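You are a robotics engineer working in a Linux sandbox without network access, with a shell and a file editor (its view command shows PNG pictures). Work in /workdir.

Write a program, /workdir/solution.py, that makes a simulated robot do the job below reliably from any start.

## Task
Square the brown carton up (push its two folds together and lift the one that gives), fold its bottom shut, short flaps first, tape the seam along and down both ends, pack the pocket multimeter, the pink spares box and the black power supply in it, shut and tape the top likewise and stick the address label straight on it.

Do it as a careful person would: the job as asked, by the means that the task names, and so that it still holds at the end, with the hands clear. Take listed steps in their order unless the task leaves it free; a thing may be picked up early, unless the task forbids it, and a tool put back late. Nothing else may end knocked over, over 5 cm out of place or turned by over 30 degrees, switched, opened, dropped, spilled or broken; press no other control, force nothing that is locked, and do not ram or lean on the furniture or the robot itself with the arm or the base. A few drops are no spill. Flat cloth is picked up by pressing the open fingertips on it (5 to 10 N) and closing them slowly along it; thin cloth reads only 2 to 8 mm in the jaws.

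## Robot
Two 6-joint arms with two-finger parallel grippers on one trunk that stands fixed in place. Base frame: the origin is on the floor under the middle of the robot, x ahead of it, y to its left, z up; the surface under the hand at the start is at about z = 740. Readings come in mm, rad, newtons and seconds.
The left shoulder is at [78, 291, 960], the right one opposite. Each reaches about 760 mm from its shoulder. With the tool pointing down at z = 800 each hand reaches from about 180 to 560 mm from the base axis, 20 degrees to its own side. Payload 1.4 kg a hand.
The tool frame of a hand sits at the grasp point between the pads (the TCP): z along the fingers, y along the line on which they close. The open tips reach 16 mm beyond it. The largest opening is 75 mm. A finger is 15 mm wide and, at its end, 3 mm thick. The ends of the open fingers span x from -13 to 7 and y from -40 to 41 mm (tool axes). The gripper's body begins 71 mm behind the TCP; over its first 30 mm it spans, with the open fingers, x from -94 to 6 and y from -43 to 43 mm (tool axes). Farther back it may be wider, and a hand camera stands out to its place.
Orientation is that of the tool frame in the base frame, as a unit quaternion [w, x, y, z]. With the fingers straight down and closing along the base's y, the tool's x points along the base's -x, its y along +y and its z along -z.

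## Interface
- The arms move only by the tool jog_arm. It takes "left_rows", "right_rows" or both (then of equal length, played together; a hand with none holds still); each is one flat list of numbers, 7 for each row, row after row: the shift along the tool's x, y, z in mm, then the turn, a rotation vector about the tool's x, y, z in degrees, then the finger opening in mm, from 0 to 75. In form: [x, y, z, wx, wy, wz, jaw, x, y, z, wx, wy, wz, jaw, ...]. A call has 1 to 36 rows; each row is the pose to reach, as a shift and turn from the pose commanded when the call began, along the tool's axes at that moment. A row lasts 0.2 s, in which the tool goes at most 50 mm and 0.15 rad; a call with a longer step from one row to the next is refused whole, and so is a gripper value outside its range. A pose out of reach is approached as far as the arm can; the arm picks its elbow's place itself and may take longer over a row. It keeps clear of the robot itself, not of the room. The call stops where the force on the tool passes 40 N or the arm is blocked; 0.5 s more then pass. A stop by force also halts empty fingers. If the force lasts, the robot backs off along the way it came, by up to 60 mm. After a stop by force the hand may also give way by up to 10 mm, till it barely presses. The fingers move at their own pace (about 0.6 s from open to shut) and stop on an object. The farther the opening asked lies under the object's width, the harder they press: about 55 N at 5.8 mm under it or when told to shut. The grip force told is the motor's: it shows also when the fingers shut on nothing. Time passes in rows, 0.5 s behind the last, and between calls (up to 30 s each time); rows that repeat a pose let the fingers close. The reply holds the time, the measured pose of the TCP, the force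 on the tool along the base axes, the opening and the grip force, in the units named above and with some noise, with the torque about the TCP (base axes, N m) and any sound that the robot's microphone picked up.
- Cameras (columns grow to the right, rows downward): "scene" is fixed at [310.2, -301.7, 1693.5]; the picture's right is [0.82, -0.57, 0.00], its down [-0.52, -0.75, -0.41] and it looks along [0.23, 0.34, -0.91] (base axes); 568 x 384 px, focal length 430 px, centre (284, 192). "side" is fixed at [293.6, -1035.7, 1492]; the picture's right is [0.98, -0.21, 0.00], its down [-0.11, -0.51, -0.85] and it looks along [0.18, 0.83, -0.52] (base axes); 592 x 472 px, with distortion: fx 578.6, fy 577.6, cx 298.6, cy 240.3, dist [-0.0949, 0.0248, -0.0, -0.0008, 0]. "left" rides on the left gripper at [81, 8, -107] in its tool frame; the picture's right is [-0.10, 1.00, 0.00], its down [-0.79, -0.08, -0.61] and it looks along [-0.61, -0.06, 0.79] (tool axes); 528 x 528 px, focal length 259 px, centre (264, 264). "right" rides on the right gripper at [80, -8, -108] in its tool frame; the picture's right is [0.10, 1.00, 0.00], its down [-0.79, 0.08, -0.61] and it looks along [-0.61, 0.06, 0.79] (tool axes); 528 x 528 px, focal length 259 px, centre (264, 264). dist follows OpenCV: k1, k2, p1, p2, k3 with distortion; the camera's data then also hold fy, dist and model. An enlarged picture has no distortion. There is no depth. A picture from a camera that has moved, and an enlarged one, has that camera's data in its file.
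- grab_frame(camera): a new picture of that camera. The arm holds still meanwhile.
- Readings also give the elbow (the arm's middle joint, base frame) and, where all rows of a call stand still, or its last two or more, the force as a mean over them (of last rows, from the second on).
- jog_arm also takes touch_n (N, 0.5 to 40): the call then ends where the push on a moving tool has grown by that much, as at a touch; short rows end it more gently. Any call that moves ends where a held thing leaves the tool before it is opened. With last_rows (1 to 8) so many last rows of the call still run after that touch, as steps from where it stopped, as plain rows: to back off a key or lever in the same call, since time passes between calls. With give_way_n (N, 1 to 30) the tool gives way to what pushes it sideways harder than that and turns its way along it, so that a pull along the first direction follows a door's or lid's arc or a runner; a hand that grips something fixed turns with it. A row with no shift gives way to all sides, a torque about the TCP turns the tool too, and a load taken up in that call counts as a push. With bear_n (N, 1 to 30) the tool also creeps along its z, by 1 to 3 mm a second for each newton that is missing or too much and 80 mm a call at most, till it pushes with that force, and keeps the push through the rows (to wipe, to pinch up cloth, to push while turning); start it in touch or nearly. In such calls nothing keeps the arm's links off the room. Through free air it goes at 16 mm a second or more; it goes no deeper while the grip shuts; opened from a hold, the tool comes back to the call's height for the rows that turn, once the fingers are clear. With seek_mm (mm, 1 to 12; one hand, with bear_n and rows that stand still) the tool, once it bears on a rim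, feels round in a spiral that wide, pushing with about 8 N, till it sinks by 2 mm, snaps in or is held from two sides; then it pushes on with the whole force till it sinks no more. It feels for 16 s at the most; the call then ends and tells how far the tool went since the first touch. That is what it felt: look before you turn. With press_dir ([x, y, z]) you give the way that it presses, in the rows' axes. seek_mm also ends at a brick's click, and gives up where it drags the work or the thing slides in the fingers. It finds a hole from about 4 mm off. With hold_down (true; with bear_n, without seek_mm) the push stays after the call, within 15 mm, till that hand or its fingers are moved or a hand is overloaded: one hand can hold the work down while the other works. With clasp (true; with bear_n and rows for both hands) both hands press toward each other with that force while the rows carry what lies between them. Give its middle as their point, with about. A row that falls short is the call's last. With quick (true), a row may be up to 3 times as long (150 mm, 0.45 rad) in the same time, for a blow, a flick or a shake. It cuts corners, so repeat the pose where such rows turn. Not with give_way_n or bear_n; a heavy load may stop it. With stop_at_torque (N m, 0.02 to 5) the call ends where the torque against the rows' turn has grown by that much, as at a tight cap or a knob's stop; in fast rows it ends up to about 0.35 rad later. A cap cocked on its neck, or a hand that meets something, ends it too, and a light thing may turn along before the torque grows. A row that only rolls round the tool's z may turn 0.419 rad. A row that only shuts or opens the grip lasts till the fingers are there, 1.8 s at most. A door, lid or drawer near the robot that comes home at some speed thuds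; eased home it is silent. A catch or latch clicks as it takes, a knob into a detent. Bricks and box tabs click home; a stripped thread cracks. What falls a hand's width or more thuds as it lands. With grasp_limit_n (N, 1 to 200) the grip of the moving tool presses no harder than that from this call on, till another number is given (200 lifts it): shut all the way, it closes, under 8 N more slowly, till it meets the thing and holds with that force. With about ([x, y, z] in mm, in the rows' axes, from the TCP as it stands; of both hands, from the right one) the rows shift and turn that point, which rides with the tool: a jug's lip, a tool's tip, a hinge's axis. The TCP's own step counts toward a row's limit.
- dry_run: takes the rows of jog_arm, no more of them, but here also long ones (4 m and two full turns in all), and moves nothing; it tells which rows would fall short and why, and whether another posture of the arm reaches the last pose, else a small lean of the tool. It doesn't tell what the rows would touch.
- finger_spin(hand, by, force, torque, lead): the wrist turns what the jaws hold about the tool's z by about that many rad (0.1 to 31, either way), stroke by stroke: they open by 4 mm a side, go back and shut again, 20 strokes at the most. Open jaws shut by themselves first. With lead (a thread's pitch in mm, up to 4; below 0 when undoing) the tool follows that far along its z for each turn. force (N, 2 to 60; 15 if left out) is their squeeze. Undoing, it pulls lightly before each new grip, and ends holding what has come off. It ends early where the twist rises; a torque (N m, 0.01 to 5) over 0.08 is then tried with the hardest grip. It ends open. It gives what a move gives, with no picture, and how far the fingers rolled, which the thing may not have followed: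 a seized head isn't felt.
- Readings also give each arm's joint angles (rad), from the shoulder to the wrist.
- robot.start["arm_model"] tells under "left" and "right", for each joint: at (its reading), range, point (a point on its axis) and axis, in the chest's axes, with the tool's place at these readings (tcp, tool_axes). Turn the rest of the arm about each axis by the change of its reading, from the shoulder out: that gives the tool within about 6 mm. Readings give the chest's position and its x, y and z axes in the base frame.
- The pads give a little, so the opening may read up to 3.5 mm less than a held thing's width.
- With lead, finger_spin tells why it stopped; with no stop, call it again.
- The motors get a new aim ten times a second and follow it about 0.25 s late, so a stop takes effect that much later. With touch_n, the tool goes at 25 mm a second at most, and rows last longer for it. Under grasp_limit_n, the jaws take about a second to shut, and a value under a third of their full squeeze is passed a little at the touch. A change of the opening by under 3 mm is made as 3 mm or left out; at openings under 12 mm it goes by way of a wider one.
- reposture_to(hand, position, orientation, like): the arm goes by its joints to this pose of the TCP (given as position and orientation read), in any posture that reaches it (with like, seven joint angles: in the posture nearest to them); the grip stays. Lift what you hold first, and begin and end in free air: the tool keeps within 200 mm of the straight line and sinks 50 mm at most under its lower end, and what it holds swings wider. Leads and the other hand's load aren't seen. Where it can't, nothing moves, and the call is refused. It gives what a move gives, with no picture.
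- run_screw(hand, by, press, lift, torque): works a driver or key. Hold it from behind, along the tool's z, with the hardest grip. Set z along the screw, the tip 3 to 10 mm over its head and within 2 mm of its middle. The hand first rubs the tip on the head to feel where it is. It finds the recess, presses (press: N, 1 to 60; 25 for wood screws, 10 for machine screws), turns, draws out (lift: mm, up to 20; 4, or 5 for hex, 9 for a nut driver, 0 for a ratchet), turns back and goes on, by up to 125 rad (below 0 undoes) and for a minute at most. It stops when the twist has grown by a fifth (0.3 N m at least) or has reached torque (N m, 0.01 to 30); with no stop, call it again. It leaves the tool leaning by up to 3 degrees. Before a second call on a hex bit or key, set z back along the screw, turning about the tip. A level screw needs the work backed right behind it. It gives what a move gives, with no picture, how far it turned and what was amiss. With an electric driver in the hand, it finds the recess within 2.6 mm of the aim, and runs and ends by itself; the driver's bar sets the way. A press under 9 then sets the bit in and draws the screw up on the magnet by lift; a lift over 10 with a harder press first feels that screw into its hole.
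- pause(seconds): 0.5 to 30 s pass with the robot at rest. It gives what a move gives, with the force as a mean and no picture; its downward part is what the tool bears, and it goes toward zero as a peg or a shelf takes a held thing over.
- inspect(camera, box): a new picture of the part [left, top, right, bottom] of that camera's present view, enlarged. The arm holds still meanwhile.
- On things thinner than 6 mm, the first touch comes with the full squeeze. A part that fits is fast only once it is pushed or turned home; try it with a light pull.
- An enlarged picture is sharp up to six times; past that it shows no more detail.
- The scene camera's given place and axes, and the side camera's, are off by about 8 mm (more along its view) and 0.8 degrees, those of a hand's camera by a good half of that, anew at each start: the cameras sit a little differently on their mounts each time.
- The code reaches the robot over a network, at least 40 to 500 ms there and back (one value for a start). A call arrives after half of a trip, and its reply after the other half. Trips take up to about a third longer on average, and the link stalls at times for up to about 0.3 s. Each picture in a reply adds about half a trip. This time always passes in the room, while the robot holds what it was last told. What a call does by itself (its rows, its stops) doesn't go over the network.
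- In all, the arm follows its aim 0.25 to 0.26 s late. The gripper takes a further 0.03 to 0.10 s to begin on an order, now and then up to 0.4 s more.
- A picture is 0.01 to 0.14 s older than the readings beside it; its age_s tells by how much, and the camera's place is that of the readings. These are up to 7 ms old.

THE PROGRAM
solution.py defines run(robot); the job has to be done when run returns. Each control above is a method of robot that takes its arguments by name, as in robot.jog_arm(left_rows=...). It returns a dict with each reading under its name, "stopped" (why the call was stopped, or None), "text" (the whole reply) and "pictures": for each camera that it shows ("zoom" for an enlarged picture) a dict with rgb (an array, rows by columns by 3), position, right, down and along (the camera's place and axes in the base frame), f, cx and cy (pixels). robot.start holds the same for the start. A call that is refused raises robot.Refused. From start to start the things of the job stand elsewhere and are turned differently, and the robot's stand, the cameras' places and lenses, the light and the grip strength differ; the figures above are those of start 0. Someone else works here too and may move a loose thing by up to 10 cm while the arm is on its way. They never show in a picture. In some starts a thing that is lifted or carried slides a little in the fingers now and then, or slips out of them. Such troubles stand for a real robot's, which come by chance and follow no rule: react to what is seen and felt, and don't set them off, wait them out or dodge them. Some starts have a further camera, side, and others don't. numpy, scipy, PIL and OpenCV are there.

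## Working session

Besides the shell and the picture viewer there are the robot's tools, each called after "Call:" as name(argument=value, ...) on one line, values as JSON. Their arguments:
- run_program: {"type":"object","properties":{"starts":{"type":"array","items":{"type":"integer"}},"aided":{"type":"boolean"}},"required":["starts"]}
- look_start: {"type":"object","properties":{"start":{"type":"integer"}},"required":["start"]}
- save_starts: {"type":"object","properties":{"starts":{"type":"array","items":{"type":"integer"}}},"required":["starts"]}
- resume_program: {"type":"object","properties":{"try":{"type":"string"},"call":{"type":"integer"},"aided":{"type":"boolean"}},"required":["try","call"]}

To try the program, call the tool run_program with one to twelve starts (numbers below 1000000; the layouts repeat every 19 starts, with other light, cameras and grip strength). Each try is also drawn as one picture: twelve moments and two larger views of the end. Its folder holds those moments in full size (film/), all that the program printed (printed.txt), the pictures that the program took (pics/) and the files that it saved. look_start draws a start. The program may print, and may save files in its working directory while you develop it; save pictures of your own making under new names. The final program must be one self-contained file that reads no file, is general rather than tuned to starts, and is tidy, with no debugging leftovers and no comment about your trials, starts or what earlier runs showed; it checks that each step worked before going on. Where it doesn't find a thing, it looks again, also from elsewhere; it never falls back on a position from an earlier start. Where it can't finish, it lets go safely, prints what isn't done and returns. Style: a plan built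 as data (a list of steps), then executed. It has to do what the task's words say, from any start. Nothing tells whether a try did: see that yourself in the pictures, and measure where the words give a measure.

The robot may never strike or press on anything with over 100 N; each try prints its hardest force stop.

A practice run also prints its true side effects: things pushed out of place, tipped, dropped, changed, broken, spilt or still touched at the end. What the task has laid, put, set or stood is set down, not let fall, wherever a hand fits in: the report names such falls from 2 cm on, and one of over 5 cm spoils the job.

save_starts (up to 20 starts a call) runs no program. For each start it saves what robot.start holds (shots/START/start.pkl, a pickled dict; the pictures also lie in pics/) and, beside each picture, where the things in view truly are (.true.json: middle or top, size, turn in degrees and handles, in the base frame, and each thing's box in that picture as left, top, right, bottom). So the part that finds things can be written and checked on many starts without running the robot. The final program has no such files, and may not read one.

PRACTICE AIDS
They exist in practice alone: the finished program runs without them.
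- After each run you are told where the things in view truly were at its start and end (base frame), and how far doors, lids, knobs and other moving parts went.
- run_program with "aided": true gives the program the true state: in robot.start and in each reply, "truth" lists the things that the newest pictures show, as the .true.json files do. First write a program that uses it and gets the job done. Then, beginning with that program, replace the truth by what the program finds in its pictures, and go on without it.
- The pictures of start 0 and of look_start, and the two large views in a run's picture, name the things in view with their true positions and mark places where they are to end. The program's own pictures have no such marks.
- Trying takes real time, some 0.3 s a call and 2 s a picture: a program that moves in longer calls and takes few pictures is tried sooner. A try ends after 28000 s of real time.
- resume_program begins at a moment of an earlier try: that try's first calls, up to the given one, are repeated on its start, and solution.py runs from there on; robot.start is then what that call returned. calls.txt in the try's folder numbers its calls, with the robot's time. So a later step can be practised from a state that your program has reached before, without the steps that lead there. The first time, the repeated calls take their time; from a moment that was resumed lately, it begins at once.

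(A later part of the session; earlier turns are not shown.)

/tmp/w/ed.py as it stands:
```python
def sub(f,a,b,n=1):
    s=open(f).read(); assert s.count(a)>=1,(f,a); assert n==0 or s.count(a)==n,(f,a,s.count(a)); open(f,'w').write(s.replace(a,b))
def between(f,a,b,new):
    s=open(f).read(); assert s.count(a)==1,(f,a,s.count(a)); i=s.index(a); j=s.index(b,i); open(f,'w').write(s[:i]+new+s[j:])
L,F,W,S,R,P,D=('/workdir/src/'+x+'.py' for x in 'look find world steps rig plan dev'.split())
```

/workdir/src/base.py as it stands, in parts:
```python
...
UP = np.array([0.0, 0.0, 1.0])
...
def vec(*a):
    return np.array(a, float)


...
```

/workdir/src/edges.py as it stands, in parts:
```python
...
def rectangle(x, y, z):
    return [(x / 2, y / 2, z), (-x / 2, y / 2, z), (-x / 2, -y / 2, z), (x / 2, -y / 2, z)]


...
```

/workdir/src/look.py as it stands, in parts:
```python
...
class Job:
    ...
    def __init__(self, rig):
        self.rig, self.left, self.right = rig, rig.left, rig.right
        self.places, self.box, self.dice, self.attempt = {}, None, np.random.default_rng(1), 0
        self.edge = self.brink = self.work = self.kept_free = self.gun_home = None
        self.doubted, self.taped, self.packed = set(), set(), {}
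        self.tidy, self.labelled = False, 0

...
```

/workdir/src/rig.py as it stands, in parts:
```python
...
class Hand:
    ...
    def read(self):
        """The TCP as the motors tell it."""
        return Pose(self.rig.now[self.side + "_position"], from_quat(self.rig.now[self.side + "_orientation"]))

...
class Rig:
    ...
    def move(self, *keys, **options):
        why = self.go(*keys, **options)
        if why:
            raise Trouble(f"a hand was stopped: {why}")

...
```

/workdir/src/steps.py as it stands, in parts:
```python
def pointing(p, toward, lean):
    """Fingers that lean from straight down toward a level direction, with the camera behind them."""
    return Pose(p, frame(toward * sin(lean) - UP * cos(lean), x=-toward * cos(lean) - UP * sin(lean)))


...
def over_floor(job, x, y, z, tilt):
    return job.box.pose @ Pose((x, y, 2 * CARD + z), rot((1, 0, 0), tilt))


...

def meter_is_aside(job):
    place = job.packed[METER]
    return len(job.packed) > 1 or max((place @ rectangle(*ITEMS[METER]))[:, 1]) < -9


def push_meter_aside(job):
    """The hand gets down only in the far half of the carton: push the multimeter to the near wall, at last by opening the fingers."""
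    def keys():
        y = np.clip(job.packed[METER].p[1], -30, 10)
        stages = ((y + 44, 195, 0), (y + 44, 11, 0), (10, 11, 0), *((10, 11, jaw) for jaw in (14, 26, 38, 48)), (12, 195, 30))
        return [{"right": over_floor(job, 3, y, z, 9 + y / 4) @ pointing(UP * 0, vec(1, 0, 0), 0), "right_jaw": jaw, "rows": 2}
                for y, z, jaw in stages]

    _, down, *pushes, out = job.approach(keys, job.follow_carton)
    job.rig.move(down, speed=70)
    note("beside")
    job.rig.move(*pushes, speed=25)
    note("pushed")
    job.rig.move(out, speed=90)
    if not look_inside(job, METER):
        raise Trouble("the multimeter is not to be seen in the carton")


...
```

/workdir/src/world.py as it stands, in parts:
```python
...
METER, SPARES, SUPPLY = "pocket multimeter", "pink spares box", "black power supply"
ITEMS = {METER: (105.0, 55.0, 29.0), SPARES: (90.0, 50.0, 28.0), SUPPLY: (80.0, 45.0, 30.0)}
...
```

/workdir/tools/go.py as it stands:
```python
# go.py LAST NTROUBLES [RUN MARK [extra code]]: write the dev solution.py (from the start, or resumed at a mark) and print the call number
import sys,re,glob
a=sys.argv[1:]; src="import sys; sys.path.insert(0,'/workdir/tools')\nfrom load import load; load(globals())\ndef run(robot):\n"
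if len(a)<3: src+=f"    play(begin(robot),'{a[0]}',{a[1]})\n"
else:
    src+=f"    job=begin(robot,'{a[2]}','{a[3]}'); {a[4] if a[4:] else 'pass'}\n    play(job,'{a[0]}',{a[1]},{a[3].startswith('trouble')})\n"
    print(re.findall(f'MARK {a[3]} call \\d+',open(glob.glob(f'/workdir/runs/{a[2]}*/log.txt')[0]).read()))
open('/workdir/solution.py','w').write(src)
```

```bash
cd /workdir; cat > /tmp/w/e1.py <<'E'
exec(open('/tmp/w/ed.py').read())
between(S,'def meter_is_aside(job):','    _, down, *pushes, out','''def meter_extent(job):
    """How far the multimeter reaches toward the carton's far wall."""
    return max((job.packed[METER] @ rectangle(*ITEMS[METER]))[:, 1])


def meter_is_aside(job):
    return len(job.packed) > 1 or meter_extent(job) < 3 * job.nudges - 12


def push_meter_aside(job):
    """The hand gets down only in the far half of the carton: push the multimeter to the near wall, at last by opening the fingers.
    If it lies askew, push the end that stands out."""
    def keys():
        place, behind = job.packed[METER], np.clip(meter_extent(job) + 15, 14, 54)
        x = np.clip(place.p[0] - 4 + 120 * place.R[0, 0] * place.R[1, 0], -16, 30)
        stages = ((behind, 195, 0), (behind, 11, 0), (10, 11, 0), *((10, 11, jaw) for jaw in (14, 26, 38, 48)), (12, 195, 30))
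        return [{"right": over_floor(job, x, y, z, 9 + y / 4) @ pointing(UP * 0, vec(1, 0, 0), (x - 3) / 2.4), "right_jaw": jaw, "rows": 2}
                for y, z, jaw in stages]

''')
sub(S,'''    job.rig.move(out, speed=90)
''','''    job.rig.move(out, speed=90)
    job.nudges += 1
''')
sub(L,'self.tidy, self.labelled = False, 0','self.tidy, self.nudges, self.labelled = False, 0, 0')
E
python3 /tmp/w/e1.py; grep -h '^inside' runs/07[01]_*/log.txt | cut -c1-32 | paste - - - - | head -14; cat src/cam.py
```

```text
inside [6.2 5. ] -1.1  lm-1,0,1 	inside [  4.2 -48.2] -0.7  lm-1,	inside [-38.6  29.7] 1.8  lm-1,-	inside [59. 28.] 1.2  lm-1,-2,1 
inside [3.9 4.2] -0.4  lm0,0,-1 	inside [ -0.2 -46.9] -0.5  lm0,0	inside [-38.7  30.4] 0.2  lm1,1,	inside [56.3 30.2] 2.6  lm0,0,-2
inside [1.3 4.1] -0.4  lm-1,0,-1	inside [ -1.9 -46.9] -0.2  lm-1,	inside [-37.4  29.9] 1.1  lm-1,-	inside [55.6 30.5] 1.4  lm0,0,-2
inside [3.7 5. ] 0.6  lm-1,0,0 F	inside [ -0.7 -45.3] -3.9  lm-1,	inside [-42.1  28.8] 3.0  lm-1,0	inside [57.8 28.3] 1.4  lm-1,0,0
inside [4.5 3.4] 0.6  lm-1,0,0 F	inside [  0.8 -48. ] -0.0  lm-1,	inside [-39.6  31.5] -2.1  lm1,0	inside [59.1 28.6] 1.1  lm0,-1,1
inside [5.5 4.5] 0.1  lm0,-2,3 F	inside [  2.5 -48.2] -0.9  lm0,-	inside [-40.9  32.4] 1.0  lm1,-3	inside [58.2 29.7] 1.6  lm2,0,1 
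inside [5.  6.4] -0.1  lm-1,1,0 	inside [  3.3 -46.9] -0.2  lm-1,	inside [-33.8  32.1] -0.5  lm0,0	inside [58.9 27. ] 0.9  lm0,0,1 
inside [5.2 2.4] 0.0  lm1,0,0 F0	inside [  1.1 -44.5] -4.4  lm1,0	inside [-35.8  29.3] -0.1  lm1,-	inside [57.8 27.8] 1.0  lm0,-1,0
inside [2.4 3. ] 0.4  lm0,-2,1 F	inside [ -0.3 -47.5] -0.5  lm0,-	inside [-38.6  30.4] 1.0  lm1,1,	inside [57.2 27.4] 0.8  lm0,0,0 
inside [3.3 4.7] -0.5  lm-1,0,0 	inside [  0.2 -47.1] -0.5  lm-2,	inside [-40.5  29.7] 0.6  lm1,0,	inside [57.2 27.5] 2.8  lm0,-1,-
inside [3.7 3.9] 0.2  lm0,0,0 F0	inside [  1.9 -46.6] -0.4  lm0,0	inside [-35.5  29.3] 0.3  lm0,0,	inside [57.5 27.5] 1.1  lm0,-1,1
inside [3.3 3.9] 1.6  lm-1,-1,-1	inside [  1.3 -47.4] 0.9  lm-1,-	inside [-39.7  28.3] 0.6  lm0,-1	inside [57.3 25.6] 0.6  lm-1,0,-
class View:
    """A picture of a hand's camera: pose.R has the picture's right, down and along as columns."""

    def __init__(self, pic, side, read, true, slip, balls, boxes):
        self.rgb, self.side, self.read = pic["rgb"], side, read
        self.f, self.centre = pic["f"], vec(pic["cx"], pic["cy"]) - 0.5
        axes = np.column_stack([pic["right"], pic["down"], pic["along"]])
        self.mount = read.inv() @ Pose(pic["position"], Rotation.from_matrix(axes).as_matrix())
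        self.pose = true @ self.mount @ slip
        self.free = np.ones(self.rgb.shape[:2], np.uint8)
        for (x, y, z), r in zip(self.pose.inv() @ balls[:, :3], balls[:, 3]):
            if z > r + 25:
                radius = self.f * (r + 8) * norm((x, y, z)) / z ** 2
                cv2.circle(self.free, tuple(int(c) for c in self.centre + self.f * vec(x, y) / z), int(min(radius, 400)), 0, -1)
        self.free[:3], self.free[-3:], self.free[:, :3], self.free[:, -3:] = 0, 0, 0, 0
        shade = np.log(cv2.GaussianBlur(self.rgb.astype(np.float32), (0, 0), 0.8) + 8)
        self.shade, self.edges = shade - self.wood(shade, boxes), edge_map(shade, self.free)

    def wood(self, shade, boxes):
        """The shade that the table top has in this picture, where the boxes do not hide it."""
        points = np.array([(x, y, TABLE) for x in range(330, 620, 12) for y in range(-650, 300, 12)], float)
        seen = self.pick(self.project(points), shade)[self.shows(points, boxes)]
        seen = seen if len(seen) > 40 else shade[self.free > 0]
        woody = np.all(np.abs(np.diff(seen) + (0.3, 0.38)) < (0.2, 0.28), axis=1)
        return np.median(seen[woody] if woody.sum() > 20 else seen, axis=0)

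    def place(self, flaws):
        """The camera's true pose."""
        return flaws.true(self.read) @ self.mount @ flaws.slip

    def project(self, points):
        q = (np.asarray(points, float) - self.pose.p) @ self.pose.R
        return q[..., :2] / np.maximum(q[..., 2:], 1.0) * self.f + self.centre

    def rays(self, uv):
        """Unit rays through these pixels, in the camera's axes."""
        xy = (np.asarray(uv, float) - self.centre) / self.f
        rays = np.concatenate([xy, np.ones_like(xy[..., :1])], -1)
        return rays / np.linalg.norm(rays, axis=-1, keepdims=True)

    def pick(self, uv, image):
        """An image's nearest pixels."""
        h, w = image.shape[:2]
        return image[np.clip(uv[..., 1] + 0.5, 0, h - 1).astype(int), np.clip(uv[..., 0] + 0.5, 0, w - 1).astype(int)]

    def sample(self, uv, image):
        """An image's values between pixels; uv is a table of places."""
        uv = np.asarray(uv, np.float32)
        return cv2.remap(image, uv[..., 0], uv[..., 1], cv2.INTER_LINEAR, borderMode=cv2.BORDER_REPLICATE)

    def shows(self, points, boxes):
        return (self.pick(self.project(points), self.free) > 0) & in_sight(points, self.pose.p, boxes)

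    def edges_near(self, points, ways, offsets):
        """The pixels and normals of points on lines, and how clear an edge runs beside each, by offset."""
        uv = self.project(points)
        along = self.project(points + ways) - uv
        normal = along[:, ::-1] * (1, -1) / (np.linalg.norm(along, axis=1, keepdims=True) + 1e-9)
        found = self.sample(uv[:, None] + normal[:, None] * offsets[:, None], self.edges)
        return uv, normal, np.sum(found * doubled(normal)[:, None], -1)


def feature_tracks(views):
    """Points that at least three views show: for each sighting the view, the point and the ray."""
    sift, rays, marks, links = cv2.SIFT_create(2000, contrastThreshold=0.012, enable_precise_upscale=True), [], [], []
    for view in views:
        spots, described = sift.detectAndCompute(cv2.GaussianBlur(cv2.cvtColor(view.rgb, cv2.COLOR_RGB2GRAY), (0, 0), 0.8), view.free)
        rays.append(view.rays(np.reshape([s.pt for s in spots], (-1, 2))))
        marks.append(np.sqrt(described / described.sum(1, keepdims=True)) if spots else np.zeros((0, 128)))
    first = np.cumsum([0] + [len(r) for r in rays])
    for i, j in itertools.combinations([k for k, r in enumerate(rays) if len(r) > 20], 2):
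        alike = marks[i] @ marks[j].T
        b, (second, best) = alike.argmax(1), np.partition(alike, -2, axis=1)[:, -2:].T
        a = np.nonzero((alike.argmax(0)[b] == np.arange(len(b))) & (1 - best < 0.7 * (1 - second)))[0]
        normal = np.cross(rays[i][a] @ views[i].pose.R.T, rays[j][b[a]] @ views[j].pose.R.T)
        base = views[j].pose.p - views[i].pose.p
        a = a[np.abs(normal @ base) < 0.15 * norm(base) + 20 * np.linalg.norm(normal, axis=1)]
        if len(a) >= 14:
            p, q = rays[i][a], rays[j][b[a]]
            good = cv2.findEssentialMat(p[:, :2] / p[:, 2:], q[:, :2] / q[:, 2:], np.eye(3), cv2.RANSAC, 0.999, 0.004)[1]
            if good is not None and good.sum() >= 13:
                a = a[good.ravel() > 0]
                links.append(np.column_stack([first[i] + a, first[j] + b[a]]))
    if not links:
        raise Trouble("the pictures have nothing in common")
    links = np.vstack(links)
    point = connected_components(coo_matrix((np.ones(len(links)), links.T), (first[-1],) * 2), directed=False)[1]
    seer = np.repeat(np.arange(len(views)), np.diff(first))
    sightings, seers = np.bincount(point), np.bincount(np.unique(point * len(views) + seer) // len(views))
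    keep = ((sightings >= 3) & (sightings == seers))[point]
    return seer[keep], np.unique(point[keep], return_inverse=True)[1], np.vstack(rays)[keep]


def triangulate(poses, seer, point, rays, weight):
    """Where the rays of each point meet; by how much (rad) and at what distance each ray passes it."""
    eyes = np.array([p.p for p in poses])[seer]
    along = np.einsum("nij,nj->ni", np.array([p.R for p in poses])[seer], rays)
    across = (np.eye(3) - along[:, :, None] * along[:, None, :]) * weight[:, None, None]
    total = lambda table: np.column_stack([np.bincount(point, column) for column in table.T])
    places = np.linalg.solve(total(across.reshape(-1, 9)).reshape(-1, 3, 3) + 1e-12 * np.eye(3),
                             total(np.einsum("nij,nj->ni", across, eyes))[..., None])[..., 0]
    distance = np.linalg.norm(places[point] - eyes, axis=1)
    return places, (places[point] - eyes) / distance[:, None] - along, distance


def calibrate(views):
    """The arms' flaws that make the views agree, by side."""
    tracks = feature_tracks(views)

    def errors(x):
        return {s: Flaws(s, y) for s, y in zip(SIDES, x.reshape(2, -1))}

    def meet(x, weight):
        found = errors(x)
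        return triangulate([v.place(found[v.side]) for v in views], *tracks, weight)

    x, trust, distance = np.zeros(36), np.ones(len(tracks[0])), 400.0
    for scale in vec(20, 12, 8, 5, 3, 2, 1.5, 1.5, 1.5) / 260:
        for _ in range(3):
            _, miss, distance = meet(x, trust * (400 / np.clip(distance, 100, 3000)) ** 2)
            trust = 1 / (1 + np.sum(miss ** 2, 1) / scale ** 2) ** 2 + 1e-6
        weight = trust * (400 / np.clip(distance, 100, 3000)) ** 2
        rest = lambda x: (meet(x, weight)[1] * np.sqrt(trust)[:, None] / scale).ravel()
        r = rest(x)
        J = np.column_stack([(rest(x + step * 1e-3) - r) / 1e-3 for step in np.eye(36)])
        x = x - np.linalg.solve(J.T @ J + np.eye(36), J.T @ r + x)
    good = np.linalg.norm(miss, axis=1) < 0.006
    if min(np.sum(good & np.array([v.side == s for v in views])[tracks[0]]) for s in SIDES) < 150:
        raise Trouble("the pictures do not agree")
    return errors(x)
```

```bash
cd /workdir; cat > tools/t.sh <<'E'
#!/bin/bash
# t.sh RUN: one line per start: troubles and how far it got
for r in /workdir/runs/$1*; do t=$(grep -E '^TROUBLE|Traceback|^LEFT .+[a-z]' $r/log.txt | sed 's/^TROUBLE //; s/a hand was stopped: //; s/stopped in row.*hand): //; s/; the comm.*@/ @/' | cut -c1-100 | uniq -c | tr -s ' ' | tr '\n' ';' | cut -c1-420); echo "${r##*start} $(grep '^MARK' $r/log.txt | tail -1 | cut -d' ' -f2,5) $t"; done
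E
chmod +x tools/t.sh; python3 tools/go.py label 6; timeout 300 python3 tools/go.py label 1; python3 tools/fake.py 18 2>&1 | tail -5 | cut -c1-300; python3 tools/go.py label 6
```

```text
 L18 1136s cpu40 [ 405. -150.] 
```

Call:
run_program(starts=[114,115,116,117,118,119,120,121,122,123,124,125], aided=true)

```text
start 114: the program ran to its end; ended at 1419 s after 543 calls; force stops 0; side effects: none; picture: runs/075_start114/film.png
truly, at the start (base frame, mm): brown carton middle [516.0, -66.0, 742.0], turned -89.0 degrees; pocket multimeter middle [516.0, 271.0, 754.0], turned -132.0 degrees; brown carton inside top [474.0, -66.0, 818.0], turned -89.0 degrees; pink spares box middle [389.0, 198.0, 754.0], turned 136.0 degrees; black power supply middle [501.0, 120.0, 755.0], turned 1.0 degrees; address label middle [629.0, 182.0, 815.0], turned -87.0 degrees; brown carton left bottom flap middle [433.0, -32.0, 748.0], turned to 0.0 degrees (shut 90.0, open 0.0); brown carton front bottom flap middle [430.0, -67.0, 742.0], turned to 0.0 degrees (shut 90.0, open 0.0); brown carton back bottom flap middle [432.0, -217.0, 751.0], turned to 0.0 degrees (shut 90.0, open 0.0); brown carton left wall middle [516.0, -31.0, 748.0], turned to 2.0 degrees (shut 90.0, open 0.0); brown carton right bottom flap middle [436.0, -252.0, 744.0], turned to -0.0 degrees (shut 90.0, open 0.0); label feeder middle [655.0, 184.0, 777.0], turned -87.0 degrees; brown carton back wall middle [518.0, -216.0, 751.0], turned to 178.0 degrees (shut 90.0, open 0.0); brown carton right wall middle [519.0, -251.0, 744.0], turned to 2.0 degrees (shut 90.0, open 0.0); brown carton left top flap middle [598.0, -29.0, 748.0], turned to 0.0 degrees (shut 90.0, open 0.0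); brown carton front top flap middle [602.0, -65.0, 742.0], turned to 0.0 degrees (shut 90.0, open 0.0)
truly, at the end (base frame, mm): brown carton middle [496.0, -122.0, 790.0], turned -59.0 degrees; pocket multimeter middle [392.0, -190.0, 762.0], turned 30.0 degrees; brown carton inside top [430.0, -161.0, 748.0], turned -59.0 degrees; pink spares box middle [437.0, -116.0, 761.0], turned -149.0 degrees; black power supply middle [485.0, -203.0, 762.0], turned -147.0 degrees; address label middle [457.0, -151.0, 841.0], turned -149.0 degrees; brown carton back top flap middle [400.0, -186.0, 838.0], turned to 90.2 degrees (shut 90.0, open 0.0); brown carton right top flap middle [468.0, -228.0, 834.0], turned to 90.0 degrees (shut 90.0, open 0.0); brown carton front top flap middle [463.0, -141.0, 838.0], turned to 90.3 degrees (shut 90.0, open 0.0); brown carton left top flap middle [396.0, -99.0, 834.0], turned to 90.0 degrees (shut 90.0, open 0.0); brown carton back wall middle [367.0, -205.0, 790.0], turned to 92.5 degrees (shut 90.0, open 0.0); brown carton right wall middle [489.0, -260.0, 790.0], turned to 87.5 degrees (shut 90.0, open 0.0); brown carton left wall middle [375.0, -67.0, 790.0], turned to 87.5 degrees (shut 90.0, open 0.0); brown carton back bottom flap middle [400.0, -186.0, 742.0], turned to 90.0 degrees (shut 90.0, open 0.0); brown carton right bottom flap middle [468.0, -228.0, 745.0], turned to 89.7 degrees (shut 90.0, open 0.0); brown carton front bottom flap middle [463.0, -141.0, 742.0], turned to 90.0 degrees (shut 90.0, open 0.0)
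truly, parts that move: brown carton left bottom flap turns from 90 (shut) to 0 (open) degrees: 0 at the start, 0 to 151.7 on the way, 89.7 at the end; brown carton front bottom flap turns from 90 (shut) to 0 (open) degrees: 0 at the start, -9.4 to 90.4 on the way, 90 at the end; brown carton back bottom flap turns from 90 (shut) to 0 (open) degrees: 0 at the start, -2.9 to 90.4 on the way, 90 at the end; brown carton left wall turns from 90 (shut) to 0 (open) degrees: 2 at the start, 2 to 135 on the way, 87.5 at the end; brown carton right bottom flap turns from 90 (shut) to 0 (open) degrees: -0 at the start, -0 to 142.1 on the way, 89.7 at the end; brown carton back wall turns from 90 (shut) to 0 (open) degrees: 178 at the start, 45 to 178 on the way, 92.5 at the end; brown carton right wall turns from 90 (shut) to 0 (open) degrees: 2 at the start, 2 to 135 on the way, 87.5 at the end; brown carton left top flap turns from 90 (shut) to 0 (open) degrees: 0 at the start, 0 to 139.8 on the way, 90 at the end

start 115: the program ran to its end; ended at 1366 s after 535 calls; force stops 0; side effects: none; picture: runs/075_start115/film.png
truly, at the start (base frame, mm): brown carton middle [321.0, -202.0, 742.0], turned -101.0 degrees; pocket multimeter middle [311.0, 192.0, 754.0], turned -145.0 degrees; brown carton inside top [280.0, -194.0, 818.0], turned -101.0 degrees; pink spares box middle [278.0, 38.0, 754.0], turned -130.0 degrees; black power supply middle [399.0, -10.0, 755.0], turned 79.0 degrees; address label middle [542.0, 63.0, 815.0], turned -115.0 degrees; brown carton left wall middle [328.0, -167.0, 748.0], turned to 2.0 degrees (shut 90.0, open 0.0); brown carton left top flap middle [409.0, -183.0, 748.0], turned to 0.0 degrees (shut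 90.0, open 0.0); brown carton front top flap middle [406.0, -218.0, 742.0], turned to 0.0 degrees (shut 90.0, open 0.0); brown carton left bottom flap middle [247.0, -152.0, 748.0], turned to 0.0 degrees (shut 90.0, open 0.0); brown carton front bottom flap middle [237.0, -185.0, 742.0], turned to 0.0 degrees (shut 90.0, open 0.0); brown carton back wall middle [293.0, -349.0, 751.0], turned to 178.0 degrees (shut 90.0, open 0.0); brown carton back top flap middle [378.0, -365.0, 751.0], turned to 0.0 degrees (shut 90.0, open 0.0); brown carton back bottom flap middle [208.0, -333.0, 751.0], turned to 0.0 degrees (shut 90.0, open 0.0); brown carton right wall middle [286.0, -384.0, 744.0], turned to 2.0 degrees (shut 90.0, open 0.0); brown carton right top flap middle [367.0, -399.0, 744.0], turned to -0.0 degrees (shut 90.0, open 0.0)
truly, at the end (base frame, mm): brown carton middle [482.0, -121.0, 790.0], turned -59.0 degrees; pocket multimeter middle [378.0, -187.0, 762.0], turned -150.0 degrees; brown carton inside top [416.0, -160.0, 748.0], turned -59.0 degrees; pink spares box middle [425.0, -119.0, 761.0], turned 30.0 degrees; black power supply middle [469.0, -200.0, 762.0], turned -146.0 degrees; address label middle [444.0, -148.0, 840.0], turned -148.0 degrees; brown carton back top flap middle [386.0, -186.0, 838.0], turned to 90.2 degrees (shut 90.0, open 0.0); brown carton right top flap middle [454.0, -227.0, 834.0], turned to 90.0 degrees (shut 90.0, open 0.0); brown carton front top flap middle [449.0, -141.0, 838.0], turned to 90.3 degrees (shut 90.0, open 0.0); brown carton left top flap middle [381.0, -99.0, 834.0], turned to 90.0 degrees (shut 90.0, open 0.0); brown carton back wall middle [353.0, -205.0, 790.0], turned to 92.5 degrees (shut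 90.0, open 0.0); brown carton right wall middle [474.0, -259.0, 790.0], turned to 87.5 degrees (shut 90.0, open 0.0); brown carton left wall middle [360.0, -67.0, 790.0], turned to 87.5 degrees (shut 90.0, open 0.0); brown carton right bottom flap middle [454.0, -227.0, 745.0], turned to 89.7 degrees (shut 90.0, open 0.0); brown carton back bottom flap middle [386.0, -186.0, 742.0], turned to 90.0 degrees (shut 90.0, open 0.0); brown carton front bottom flap middle [449.0, -141.0, 742.0], turned to 90.0 degrees (shut 90.0, open 0.0)
truly, parts that move: brown carton left wall turns from 90 (shut) to 0 (open) degrees: 2 at the start, 2 to 135 on the way, 87.5 at the end; brown carton left top flap turns from 90 (shut) to 0 (open) degrees: 0 at the start, -0.4 to 139.8 on the way, 90 at the end; brown carton front top flap turns from 90 (shut) to 0 (open) degrees: 0 at the start, -1.7 to 90.4 on the way, 90.3 at the end; brown carton left bottom flap turns from 90 (shut) to 0 (open) degrees: 0 at the start, 0 to 152.2 on the way, 89.7 at the end; brown carton front bottom flap turns from 90 (shut) to 0 (open) degrees: 0 at the start, -8.5 to 90.4 on the way, 90 at the end; brown carton back wall turns from 90 (shut) to 0 (open) degrees: 178 at the start, 45 to 178 on the way, 92.5 at the end; brown carton back top flap turns from 90 (shut) to 0 (open) degrees: 0 at the start, -5.1 to 90.3 on the way, 90.2 at the end; brown carton back bottom flap turns from 90 (shut) to 0 (open) degrees: 0 at the start, -2.2 to 90.4 on the way, 90 at the end

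start 116: the program ran to its end; ended at 1560 s after 595 calls; force stops 0; side effects: none; picture: runs/075_start116/film.png
truly, at the start (base frame, mm): brown carton middle [481.0, -155.0, 742.0], turned -90.0 degrees; pocket multimeter middle [504.0, 32.0, 754.0], turned -174.0 degrees; brown carton inside top [438.0, -155.0, 818.0], turned -90.0 degrees; pink spares box middle [356.0, 53.0, 754.0], turned -37.0 degrees; black power supply middle [612.0, 7.0, 755.0], turned 27.0 degrees; address label middle [615.0, 130.0, 815.0], turned -90.0 degrees; brown carton front bottom flap middle [394.0, -155.0, 742.0], turned to 0.0 degrees (shut 90.0, open 0.0); brown carton back bottom flap middle [394.0, -305.0, 751.0], turned to 0.0 degrees (shut 90.0, open 0.0); brown carton left bottom flap middle [398.0, -120.0, 748.0], turned to 0.0 degrees (shut 90.0, open 0.0); brown carton right bottom flap middle [398.0, -340.0, 744.0], turned to -0.0 degrees (shut 90.0, open 0.0); brown carton back wall middle [480.0, -305.0, 751.0], turned to 178.0 degrees (shut 90.0, open 0.0); brown carton left wall middle [480.0, -120.0, 748.0], turned to 2.0 degrees (shut 90.0, open 0.0); brown carton right wall middle [480.0, -340.0, 744.0], turned to 2.0 degrees (shut 90.0, open 0.0); brown carton front top flap middle [567.0, -155.0, 742.0], turned to 0.0 degrees (shut 90.0, open 0.0); brown carton left top flap middle [563.0, -120.0, 748.0], turned to 0.0 degrees (shut 90.0, open 0.0); brown carton back top flap middle [567.0, -305.0, 751.0], turned to 0.0 degrees (shut 90.0, open 0.0)
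truly, at the end (base frame, mm): brown carton middle [508.0, -119.0, 790.0], turned -59.0 degrees; pocket multimeter middle [404.0, -186.0, 762.0], turned -149.0 degrees; brown carton inside top [442.0, -158.0, 748.0], turned -59.0 degrees; pink spares box middle [452.0, -110.0, 761.0], turned 28.0 degrees; black power supply middle [497.0, -193.0, 762.0], turned 30.0 degrees; address label middle [470.0, -148.0, 840.0], turned -150.0 degrees; brown carton left top flap middle [407.0, -96.0, 834.0], turned to 90.0 degrees (shut 90.0, open 0.0); brown carton back top flap middle [412.0, -183.0, 838.0], turned to 90.2 degrees (shut 90.0, open 0.0); brown carton left wall middle [386.0, -64.0, 790.0], turned to 87.5 degrees (shut 90.0, open 0.0); brown carton front top flap middle [475.0, -138.0, 838.0], turned to 90.3 degrees (shut 90.0, open 0.0); brown carton right top flap middle [479.0, -225.0, 834.0], turned to 90.0 degrees (shut 90.0, open 0.0); brown carton back wall middle [379.0, -202.0, 790.0], turned to 92.5 degrees (shut 90.0, open 0.0); brown carton left bottom flap middle [407.0, -96.0, 745.0], turned to 89.7 degrees (shut 90.0, open 0.0); brown carton right wall middle [500.0, -257.0, 790.0], turned to 87.5 degrees (shut 90.0, open 0.0); brown carton back bottom flap middle [412.0, -183.0, 742.0], turned to 90.0 degrees (shut 90.0, open 0.0); brown carton front bottom flap middle [475.0, -138.0, 742.0], turned to 90.0 degrees (shut 90.0, open 0.0)
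truly, parts that move: brown carton front bottom flap turns from 90 (shut) to 0 (open) degrees: 0 at the start, -10.1 to 90.4 on the way, 90 at the end; brown carton back bottom flap turns from 90 (shut) to 0 (open) degrees: 0 at the start, -1.7 to 90.3 on the way, 90 at the end; brown carton left bottom flap turns from 90 (shut) to 0 (open) degrees: 0 at the start, 0 to 152.4 on the way, 89.7 at the end; brown carton right bottom flap turns from 90 (shut) to 0 (open) degrees: -0 at the start, -0 to 140.5 on the way, 89.7 at the end; brown carton back wall turns from 90 (shut) to 0 (open) degrees: 178 at the start, 45 to 178 on the way, 92.5 at the end; brown carton left wall turns from 90 (shut) to 0 (open) degrees: 2 at the start, 2 to 135 on the way, 87.5 at the end; brown carton right wall turns from 90 (shut) to 0 (open) degrees: 2 at the start, 2 to 135 on the way, 87.5 at the end; brown carton front top flap turns from 90 (shut) to 0 (open) degrees: 0 at the start, -1.7 to 90.3 on the way, 90.3 at the end
pack the pink spares box: a hand was stopped: stopped in row 8 (left hand): the force on the tool changed by as much as was asked; the commanded pose now lies on the row's line, as far along as the tool got

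start 117: the program ran to its end; ended at 1510 s after 570 calls; force stops 0; side effects: none; picture: runs/075_start117/film.png
truly, at the start (base frame, mm): brown carton middle [360.0, -172.0, 742.0], turned -93.0 degrees; pocket multimeter middle [281.0, 144.0, 754.0], turned -89.0 degrees; brown carton inside top [318.0, -170.0, 818.0], turned -93.0 degrees; pink spares box middle [283.0, 43.0, 754.0], turned 11.0 degrees; black power supply middle [408.0, 39.0, 755.0], turned -84.0 degrees; address label middle [397.0, 182.0, 815.0], turned -101.0 degrees; brown carton left wall middle [362.0, -137.0, 748.0], turned to 2.0 degrees (shut 90.0, open 0.0); brown carton left bottom flap middle [280.0, -133.0, 748.0], turned to 0.0 degrees (shut 90.0, open 0.0); brown carton front bottom flap middle [274.0, -168.0, 742.0], turned to 0.0 degrees (shut 90.0, open 0.0); label feeder middle [422.0, 177.0, 777.0], turned -101.0 degrees; brown carton left top flap middle [444.0, -141.0, 748.0], turned to 0.0 degrees (shut 90.0, open 0.0); brown carton front top flap middle [446.0, -177.0, 742.0], turned to 0.0 degrees (shut 90.0, open 0.0); brown carton back wall middle [353.0, -322.0, 751.0], turned to 178.0 degrees (shut 90.0, open 0.0); brown carton back bottom flap middle [267.0, -318.0, 751.0], turned to 0.0 degrees (shut 90.0, open 0.0); brown carton back top flap middle [439.0, -326.0, 751.0], turned to 0.0 degrees (shut 90.0, open 0.0); brown carton right wall middle [351.0, -357.0, 744.0], turned to 2.0 degrees (shut 90.0, open 0.0)
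truly, at the end (base frame, mm): brown carton middle [484.0, -122.0, 790.0], turned -60.0 degrees; pocket multimeter middle [377.0, -185.0, 762.0], turned -150.0 degrees; brown carton inside top [418.0, -161.0, 748.0], turned -60.0 degrees; pink spares box middle [424.0, -112.0, 761.0], turned 31.0 degrees; black power supply middle [472.0, -197.0, 762.0], turned -149.0 degrees; address label middle [443.0, -149.0, 840.0], turned -149.0 degrees; brown carton left top flap middle [381.0, -97.0, 834.0], turned to 90.0 degrees (shut 90.0, open 0.0); brown carton front top flap middle [451.0, -141.0, 838.0], turned to 90.3 degrees (shut 90.0, open 0.0); brown carton left wall middle [362.0, -64.0, 790.0], turned to 89.9 degrees (shut 90.0, open 0.0); brown carton back top flap middle [384.0, -180.0, 838.0], turned to 90.2 degrees (shut 90.0, open 0.0); brown carton left bottom flap middle [381.0, -97.0, 745.0], turned to 89.7 degrees (shut 90.0, open 0.0); brown carton right top flap middle [455.0, -225.0, 834.0], turned to 90.0 degrees (shut 90.0, open 0.0); brown carton front bottom flap middle [451.0, -141.0, 742.0], turned to 90.0 degrees (shut 90.0, open 0.0); brown carton back wall middle [351.0, -199.0, 790.0], turned to 90.1 degrees (shut 90.0, open 0.0); label feeder middle [422.0, 177.0, 777.0], turned -101.0 degrees; brown carton back bottom flap middle [384.0, -180.0, 742.0], turned to 90.0 degrees (shut 90.0, open 0.0)
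truly, parts that move: brown carton left wall turns from 90 (shut) to 0 (open) degrees: 2 at the start, 2 to 135 on the way, 89.9 at the end; brown carton left bottom flap turns from 90 (shut) to 0 (open) degrees: 0 at the start, 0 to 151.6 on the way, 89.7 at the end; brown carton front bottom flap turns from 90 (shut) to 0 (open) degrees: 0 at the start, -7.8 to 90.4 on the way, 90 at the end; brown carton left top flap turns from 90 (shut) to 0 (open) degrees: 0 at the start, 0 to 139.7 on the way, 90 at the end; brown carton front top flap turns from 90 (shut) to 0 (open) degrees: 0 at the start, -1.7 to 90.4 on the way, 90.3 at the end; brown carton back wall turns from 90 (shut) to 0 (open) degrees: 178 at the start, 45 to 178 on the way, 90.1 at the end; brown carton back bottom flap turns from 90 (shut) to 0 (open) degrees: 0 at the start, -2.1 to 90.5 on the way, 90 at the end; brown carton back top flap turns from 90 (shut) to 0 (open) degrees: 0 at the start, -7.4 to 90.3 on the way, 90.2 at the end
make room: a hand was stopped: stopped in row 7 (left hand): the force on the tool changed by as much as was asked; the commanded pose now lies on the row's line, as far along as the tool got
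fold the bottom's short flaps: a short flap still stands up

start 118: the program ran to its end; ended at 1629 s after 581 calls; force stops 0; side effects: none; picture: runs/075_start118/film.png
truly, at the start (base frame, mm): brown carton middle [326.0, -242.0, 742.0], turned -75.0 degrees; pocket multimeter middle [271.0, 73.0, 754.0], turned 87.0 degrees; brown carton inside top [285.0, -253.0, 818.0], turned -75.0 degrees; pink spares box middle [249.0, -14.0, 754.0], turned -81.0 degrees; black power supply middle [408.0, 108.0, 755.0], turned 172.0 degrees; address label middle [492.0, 10.0, 815.0], turned -82.0 degrees; brown carton left wall middle [317.0, -209.0, 748.0], turned to 2.0 degrees (shut 90.0, open 0.0); brown carton left top flap middle [396.0, -187.0, 748.0], turned to 0.0 degrees (shut 90.0, open 0.0); brown carton front top flap middle [409.0, -220.0, 742.0], turned to 0.0 degrees (shut 90.0, open 0.0); brown carton left bottom flap middle [237.0, -230.0, 748.0], turned to 0.0 degrees (shut 90.0, open 0.0); brown carton front bottom flap middle [242.0, -265.0, 742.0], turned to 0.0 degrees (shut 90.0, open 0.0); brown carton back wall middle [365.0, -387.0, 751.0], turned to 178.0 degrees (shut 90.0, open 0.0); brown carton back top flap middle [448.0, -365.0, 751.0], turned to 0.0 degrees (shut 90.0, open 0.0); brown carton back bottom flap middle [282.0, -410.0, 751.0], turned to 0.0 degrees (shut 90.0, open 0.0); brown carton right wall middle [374.0, -421.0, 744.0], turned to 2.0 degrees (shut 90.0, open 0.0); brown carton right top flap middle [454.0, -400.0, 744.0], turned to -0.0 degrees (shut 90.0, open 0.0)
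truly, at the end (base frame, mm): brown carton middle [492.0, -138.0, 790.0], turned -60.0 degrees; pocket multimeter middle [387.0, -203.0, 762.0], turned -150.0 degrees; brown carton inside top [426.0, -176.0, 748.0], turned -60.0 degrees; pink spares box middle [434.0, -131.0, 761.0], turned -149.0 degrees; address label middle [457.0, -166.0, 840.0], turned -150.0 degrees; brown carton back top flap middle [396.0, -201.0, 838.0], turned to 90.2 degrees (shut 90.0, open 0.0); brown carton front top flap middle [459.0, -157.0, 838.0], turned to 90.3 degrees (shut 90.0, open 0.0); brown carton left top flap middle [392.0, -114.0, 834.0], turned to 90.0 degrees (shut 90.0, open 0.0); brown carton right top flap middle [463.0, -243.0, 834.0], turned to 90.0 degrees (shut 90.0, open 0.0); brown carton back wall middle [363.0, -220.0, 790.0], turned to 92.5 degrees (shut 90.0, open 0.0); brown carton left wall middle [371.0, -82.0, 790.0], turned to 87.5 degrees (shut 90.0, open 0.0); brown carton right wall middle [484.0, -276.0, 790.0], turned to 87.5 degrees (shut 90.0, open 0.0); brown carton back bottom flap middle [396.0, -201.0, 742.0], turned to 90.0 degrees (shut 90.0, open 0.0); brown carton left bottom flap middle [392.0, -114.0, 745.0], turned to 89.7 degrees (shut 90.0, open 0.0); brown carton front bottom flap middle [459.0, -157.0, 742.0], turned to 90.0 degrees (shut 90.0, open 0.0); brown carton right bottom flap middle [463.0, -243.0, 745.0], turned to 89.7 degrees (shut 90.0, open 0.0)
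truly, parts that move: brown carton left wall turns from 90 (shut) to 0 (open) degrees: 2 at the start, 2 to 135 on the way, 87.5 at the end; brown carton left top flap turns from 90 (shut) to 0 (open) degrees: 0 at the start, 0 to 139.8 on the way, 90 at the end; brown carton front top flap turns from 90 (shut) to 0 (open) degrees: 0 at the start, -2.1 to 90.3 on the way, 90.3 at the end; brown carton left bottom flap turns from 90 (shut) to 0 (open) degrees: 0 at the start, 0 to 153.2 on the way, 89.7 at the end; brown carton front bottom flap turns from 90 (shut) to 0 (open) degrees: 0 at the start, -8.3 to 90.4 on the way, 90 at the end; brown carton back wall turns from 90 (shut) to 0 (open) degrees: 178 at the start, 45 to 178 on the way, 92.5 at the end; brown carton back top flap turns from 90 (shut) to 0 (open) degrees: 0 at the start, 0 to 90.3 on the way, 90.2 at the end; brown carton back bottom flap turns from 90 (shut) to 0 (open) degrees: 0 at the start, -2.8 to 90.3 on the way, 90 at the end
fold the top's long flaps: the long flaps are caught

start 119: the program ran to its end; ended at 1497 s after 594 calls; force stops 0; side effects: none; picture: runs/075_start119/film.png
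truly, at the start (base frame, mm): brown carton middle [412.0, -267.0, 742.0], turned -102.0 degrees; pocket multimeter middle [314.0, 98.0, 754.0], turned -68.0 degrees; brown carton inside top [371.0, -258.0, 818.0], turned -102.0 degrees; pink spares box middle [327.0, -11.0, 754.0], turned 8.0 degrees; black power supply middle [549.0, -103.0, 755.0], turned 123.0 degrees; address label middle [488.0, 32.0, 815.0], turned -64.0 degrees; brown carton front bottom flap middle [328.0, -248.0, 742.0], turned to 0.0 degrees (shut 90.0, open 0.0); brown carton left bottom flap middle [339.0, -215.0, 748.0], turned to 0.0 degrees (shut 90.0, open 0.0); brown carton back bottom flap middle [296.0, -395.0, 751.0], turned to 0.0 degrees (shut 90.0, open 0.0); brown carton right bottom flap middle [292.0, -430.0, 744.0], turned to -0.0 degrees (shut 90.0, open 0.0); brown carton left wall middle [420.0, -232.0, 748.0], turned to 2.0 degrees (shut 90.0, open 0.0); brown carton back wall middle [380.0, -413.0, 751.0], turned to 178.0 degrees (shut 90.0, open 0.0); brown carton right wall middle [373.0, -448.0, 744.0], turned to 2.0 degrees (shut 90.0, open 0.0); label feeder middle [511.0, 43.0, 777.0], turned -64.0 degrees; brown carton left top flap middle [501.0, -250.0, 748.0], turned to 0.0 degrees (shut 90.0, open 0.0); brown carton front top flap middle [497.0, -285.0, 742.0], turned to 0.0 degrees (shut 90.0, open 0.0)
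truly, at the end (base frame, mm): brown carton middle [490.0, -129.0, 790.0], turned -60.0 degrees; pocket multimeter middle [385.0, -196.0, 762.0], turned -150.0 degrees; brown carton inside top [424.0, -168.0, 748.0], turned -60.0 degrees; pink spares box middle [430.0, -121.0, 761.0], turned -149.0 degrees; black power supply middle [477.0, -207.0, 762.0], turned 32.0 degrees; address label middle [452.0, -154.0, 840.0], turned -149.0 degrees; brown carton back top flap middle [393.0, -191.0, 838.0], turned to 90.2 degrees (shut 90.0, open 0.0); brown carton left top flap middle [389.0, -106.0, 834.0], turned to 90.0 degrees (shut 90.0, open 0.0); brown carton front top flap middle [457.0, -148.0, 838.0], turned to 90.3 degrees (shut 90.0, open 0.0); brown carton right top flap middle [461.0, -234.0, 834.0], turned to 90.0 degrees (shut 90.0, open 0.0); brown carton back wall middle [360.0, -211.0, 790.0], turned to 91.8 degrees (shut 90.0, open 0.0); brown carton left wall middle [368.0, -74.0, 790.0], turned to 88.2 degrees (shut 90.0, open 0.0); brown carton back bottom flap middle [393.0, -191.0, 742.0], turned to 90.0 degrees (shut 90.0, open 0.0); brown carton left bottom flap middle [389.0, -106.0, 745.0], turned to 89.7 degrees (shut 90.0, open 0.0); brown carton right wall middle [481.0, -266.0, 790.0], turned to 88.2 degrees (shut 90.0, open 0.0); brown carton front bottom flap middle [457.0, -148.0, 742.0], turned to 90.0 degrees (shut 90.0, open 0.0)
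truly, parts that move: brown carton front bottom flap turns from 90 (shut) to 0 (open) degrees: 0 at the start, -7.3 to 90.4 on the way, 90 at the end; brown carton left bottom flap turns from 90 (shut) to 0 (open) degrees: 0 at the start, 0 to 151.1 on the way, 89.7 at the end; brown carton back bottom flap turns from 90 (shut) to 0 (open) degrees: 0 at the start, -2.2 to 90.4 on the way, 90 at the end; brown carton right bottom flap turns from 90 (shut) to 0 (open) degrees: -0 at the start, -0 to 142.5 on the way, 89.7 at the end; brown carton left wall turns from 90 (shut) to 0 (open) degrees: 2 at the start, 2 to 135 on the way, 88.2 at the end; brown carton back wall turns from 90 (shut) to 0 (open) degrees: 178 at the start, 45 to 178 on the way, 91.8 at the end; brown carton right wall turns from 90 (shut) to 0 (open) degrees: 2 at the start, 2 to 135 on the way, 88.2 at the end; brown carton left top flap turns from 90 (shut) to 0 (open) degrees: 0 at the start, 0 to 139.8 on the way, 90 at the end
pack the pink spares box: the pink spares box is not in the fingers

start 120: the program ran to its end; ended at 1451 s after 555 calls; force stops 0; side effects: none; picture: runs/075_start120/film.png
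truly, at the start (base frame, mm): pocket multimeter middle [326.0, 247.0, 754.0], turned 87.0 degrees; brown carton inside top [325.0, -197.0, 818.0], turned -95.0 degrees; pink spares box middle [354.0, 121.0, 754.0], turned -3.0 degrees; black power supply middle [389.0, 15.0, 755.0], turned -95.0 degrees; address label middle [519.0, 126.0, 815.0], turned -96.0 degrees; brown carton left bottom flap middle [288.0, -158.0, 748.0], turned to 0.0 degrees (shut 90.0, open 0.0); brown carton left wall middle [370.0, -166.0, 748.0], turned to 2.0 degrees (shut 90.0, open 0.0); brown carton front bottom flap middle [281.0, -192.0, 742.0], turned to 0.0 degrees (shut 90.0, open 0.0); brown carton left top flap middle [452.0, -173.0, 748.0], turned to 0.0 degrees (shut 90.0, open 0.0); brown carton front top flap middle [453.0, -209.0, 742.0], turned to 0.0 degrees (shut 90.0, open 0.0); brown carton back bottom flap middle [267.0, -342.0, 751.0], turned to 0.0 degrees (shut 90.0, open 0.0); brown carton back wall middle [353.0, -350.0, 751.0], turned to 178.0 degrees (shut 90.0, open 0.0); brown carton right bottom flap middle [267.0, -377.0, 744.0], turned to -0.0 degrees (shut 90.0, open 0.0); brown carton right wall middle [349.0, -385.0, 744.0], turned to 2.0 degrees (shut 90.0, open 0.0); brown carton back top flap middle [439.0, -358.0, 751.0], turned to 0.0 degrees (shut 90.0, open 0.0); brown carton right top flap middle [431.0, -392.0, 744.0], turned to -0.0 degrees (shut 90.0, open 0.0)
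truly, at the end (base frame, mm): brown carton middle [489.0, -128.0, 790.0], turned -61.0 degrees; pocket multimeter middle [382.0, -192.0, 762.0], turned 29.0 degrees; brown carton inside top [422.0, -166.0, 748.0], turned -61.0 degrees; pink spares box middle [428.0, -119.0, 761.0], turned -149.0 degrees; black power supply middle [476.0, -202.0, 762.0], turned 32.0 degrees; address label middle [451.0, -155.0, 840.0], turned -150.0 degrees; brown carton back top flap middle [391.0, -189.0, 838.0], turned to 90.2 degrees (shut 90.0, open 0.0); brown carton right top flap middle [458.0, -233.0, 834.0], turned to 90.0 degrees (shut 90.0, open 0.0); brown carton left top flap middle [388.0, -103.0, 834.0], turned to 90.0 degrees (shut 90.0, open 0.0); brown carton front top flap middle [455.0, -147.0, 838.0], turned to 90.3 degrees (shut 90.0, open 0.0); brown carton left wall middle [368.0, -71.0, 790.0], turned to 88.0 degrees (shut 90.0, open 0.0); brown carton back wall middle [357.0, -208.0, 790.0], turned to 92.0 degrees (shut 90.0, open 0.0); brown carton right wall middle [478.0, -265.0, 790.0], turned to 88.0 degrees (shut 90.0, open 0.0); brown carton left bottom flap middle [388.0, -103.0, 745.0], turned to 89.7 degrees (shut 90.0, open 0.0); brown carton right bottom flap middle [458.0, -233.0, 745.0], turned to 89.7 degrees (shut 90.0, open 0.0); brown carton front bottom flap middle [455.0, -147.0, 742.0], turned to 90.0 degrees (shut 90.0, open 0.0)
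truly, parts that move: brown carton left bottom flap turns from 90 (shut) to 0 (open) degrees: 0 at the start, 0 to 151.3 on the way, 89.7 at the end; brown carton left wall turns from 90 (shut) to 0 (open) degrees: 2 at the start, 2 to 135 on the way, 88 at the end; brown carton front bottom flap turns from 90 (shut) to 0 (open) degrees: 0 at the start, -8 to 90.4 on the way, 90 at the end; brown carton left top flap turns from 90 (shut) to 0 (open) degrees: 0 at the start, 0 to 139.7 on the way, 90 at the end; brown carton front top flap turns from 90 (shut) to 0 (open) degrees: 0 at the start, -1.9 to 90.3 on the way, 90.3 at the end; brown carton back bottom flap turns from 90 (shut) to 0 (open) degrees: 0 at the start, -2.2 to 90.4 on the way, 90 at the end; brown carton back wall turns from 90 (shut) to 0 (open) degrees: 178 at the start, 45 to 178 on the way, 92 at the end; brown carton right bottom flap turns from 90 (shut) to 0 (open) degrees: -0 at the start, -0 to 139.5 on the way, 89.7 at the end
make room: the black power supply is not in the fingers

start 121: the program ran to its end; ended at 1586 s after 521 calls; force stops 0; side effects: none; picture: runs/075_start121/film.png
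truly, at the start (base frame, mm): brown carton middle [439.0, -73.0, 742.0], turned -99.0 degrees; pocket multimeter middle [553.0, 270.0, 754.0], turned -11.0 degrees; brown carton inside top [397.0, -66.0, 818.0], turned -99.0 degrees; pink spares box middle [387.0, 138.0, 754.0], turned -158.0 degrees; black power supply middle [516.0, 125.0, 755.0], turned -108.0 degrees; address label middle [668.0, 158.0, 815.0], turned -85.0 degrees; brown carton front bottom flap middle [354.0, -59.0, 742.0], turned to 0.0 degrees (shut 90.0, open 0.0); brown carton left bottom flap middle [363.0, -25.0, 748.0], turned to 0.0 degrees (shut 90.0, open 0.0); brown carton back bottom flap middle [330.0, -207.0, 751.0], turned to 0.0 degrees (shut 90.0, open 0.0); brown carton left wall middle [445.0, -38.0, 748.0], turned to 2.0 degrees (shut 90.0, open 0.0); brown carton back wall middle [415.0, -221.0, 751.0], turned to 178.0 degrees (shut 90.0, open 0.0); brown carton left top flap middle [526.0, -51.0, 748.0], turned to 0.0 degrees (shut 90.0, open 0.0); brown carton front top flap middle [524.0, -87.0, 742.0], turned to 0.0 degrees (shut 90.0, open 0.0); brown carton back top flap middle [500.0, -235.0, 751.0], turned to 0.0 degrees (shut 90.0, open 0.0)
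truly, at the end (base frame, mm): brown carton middle [500.0, -117.0, 790.0], turned -58.0 degrees; pocket multimeter middle [397.0, -185.0, 762.0], turned -148.0 degrees; brown carton inside top [435.0, -157.0, 748.0], turned -58.0 degrees; pink spares box middle [446.0, -113.0, 761.0], turned -149.0 degrees; black power supply middle [491.0, -195.0, 762.0], turned -146.0 degrees; address label middle [461.0, -144.0, 840.0], turned -148.0 degrees; brown carton back top flap middle [405.0, -182.0, 838.0], turned to 90.2 degrees (shut 90.0, open 0.0); brown carton right top flap middle [474.0, -223.0, 834.0], turned to 90.0 degrees (shut 90.0, open 0.0); brown carton front top flap middle [468.0, -137.0, 838.0], turned to 90.3 degrees (shut 90.0, open 0.0); brown carton back wall middle [373.0, -202.0, 790.0], turned to 92.5 degrees (shut 90.0, open 0.0); brown carton left top flap middle [399.0, -96.0, 834.0], turned to 90.0 degrees (shut 90.0, open 0.0); brown carton right wall middle [495.0, -255.0, 790.0], turned to 87.5 degrees (shut 90.0, open 0.0); brown carton back bottom flap middle [405.0, -182.0, 742.0], turned to 90.0 degrees (shut 90.0, open 0.0); brown carton left wall middle [378.0, -64.0, 790.0], turned to 87.5 degrees (shut 90.0, open 0.0); brown carton front bottom flap middle [468.0, -137.0, 742.0], turned to 90.0 degrees (shut 90.0, open 0.0); brown carton left bottom flap middle [399.0, -96.0, 745.0], turned to 89.7 degrees (shut 90.0, open 0.0)
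truly, parts that move: brown carton front bottom flap turns from 90 (shut) to 0 (open) degrees: 0 at the start, -10.2 to 90.4 on the way, 90 at the end; brown carton left bottom flap turns from 90 (shut) to 0 (open) degrees: 0 at the start, 0 to 150.2 on the way, 89.7 at the end; brown carton back bottom flap turns from 90 (shut) to 0 (open) degrees: 0 at the start, -2.3 to 90.3 on the way, 90 at the end; brown carton left wall turns from 90 (shut) to 0 (open) degrees: 2 at the start, 2 to 135 on the way, 87.5 at the end; brown carton back wall turns from 90 (shut) to 0 (open) degrees: 178 at the start, 45 to 178 on the way, 92.5 at the end; brown carton left top flap turns from 90 (shut) to 0 (open) degrees: 0 at the start, -0.5 to 139.8 on the way, 90 at the end; brown carton front top flap turns from 90 (shut) to 0 (open) degrees: 0 at the start, -1.7 to 90.3 on the way, 90.3 at the end; brown carton back top flap turns from 90 (shut) to 0 (open) degrees: 0 at the start, 0 to 90.3 on the way, 90.2 at the end

start 122: the program ran to its end; ended at 1561 s after 537 calls; force stops 0; side effects: none; picture: runs/075_start122/film.png
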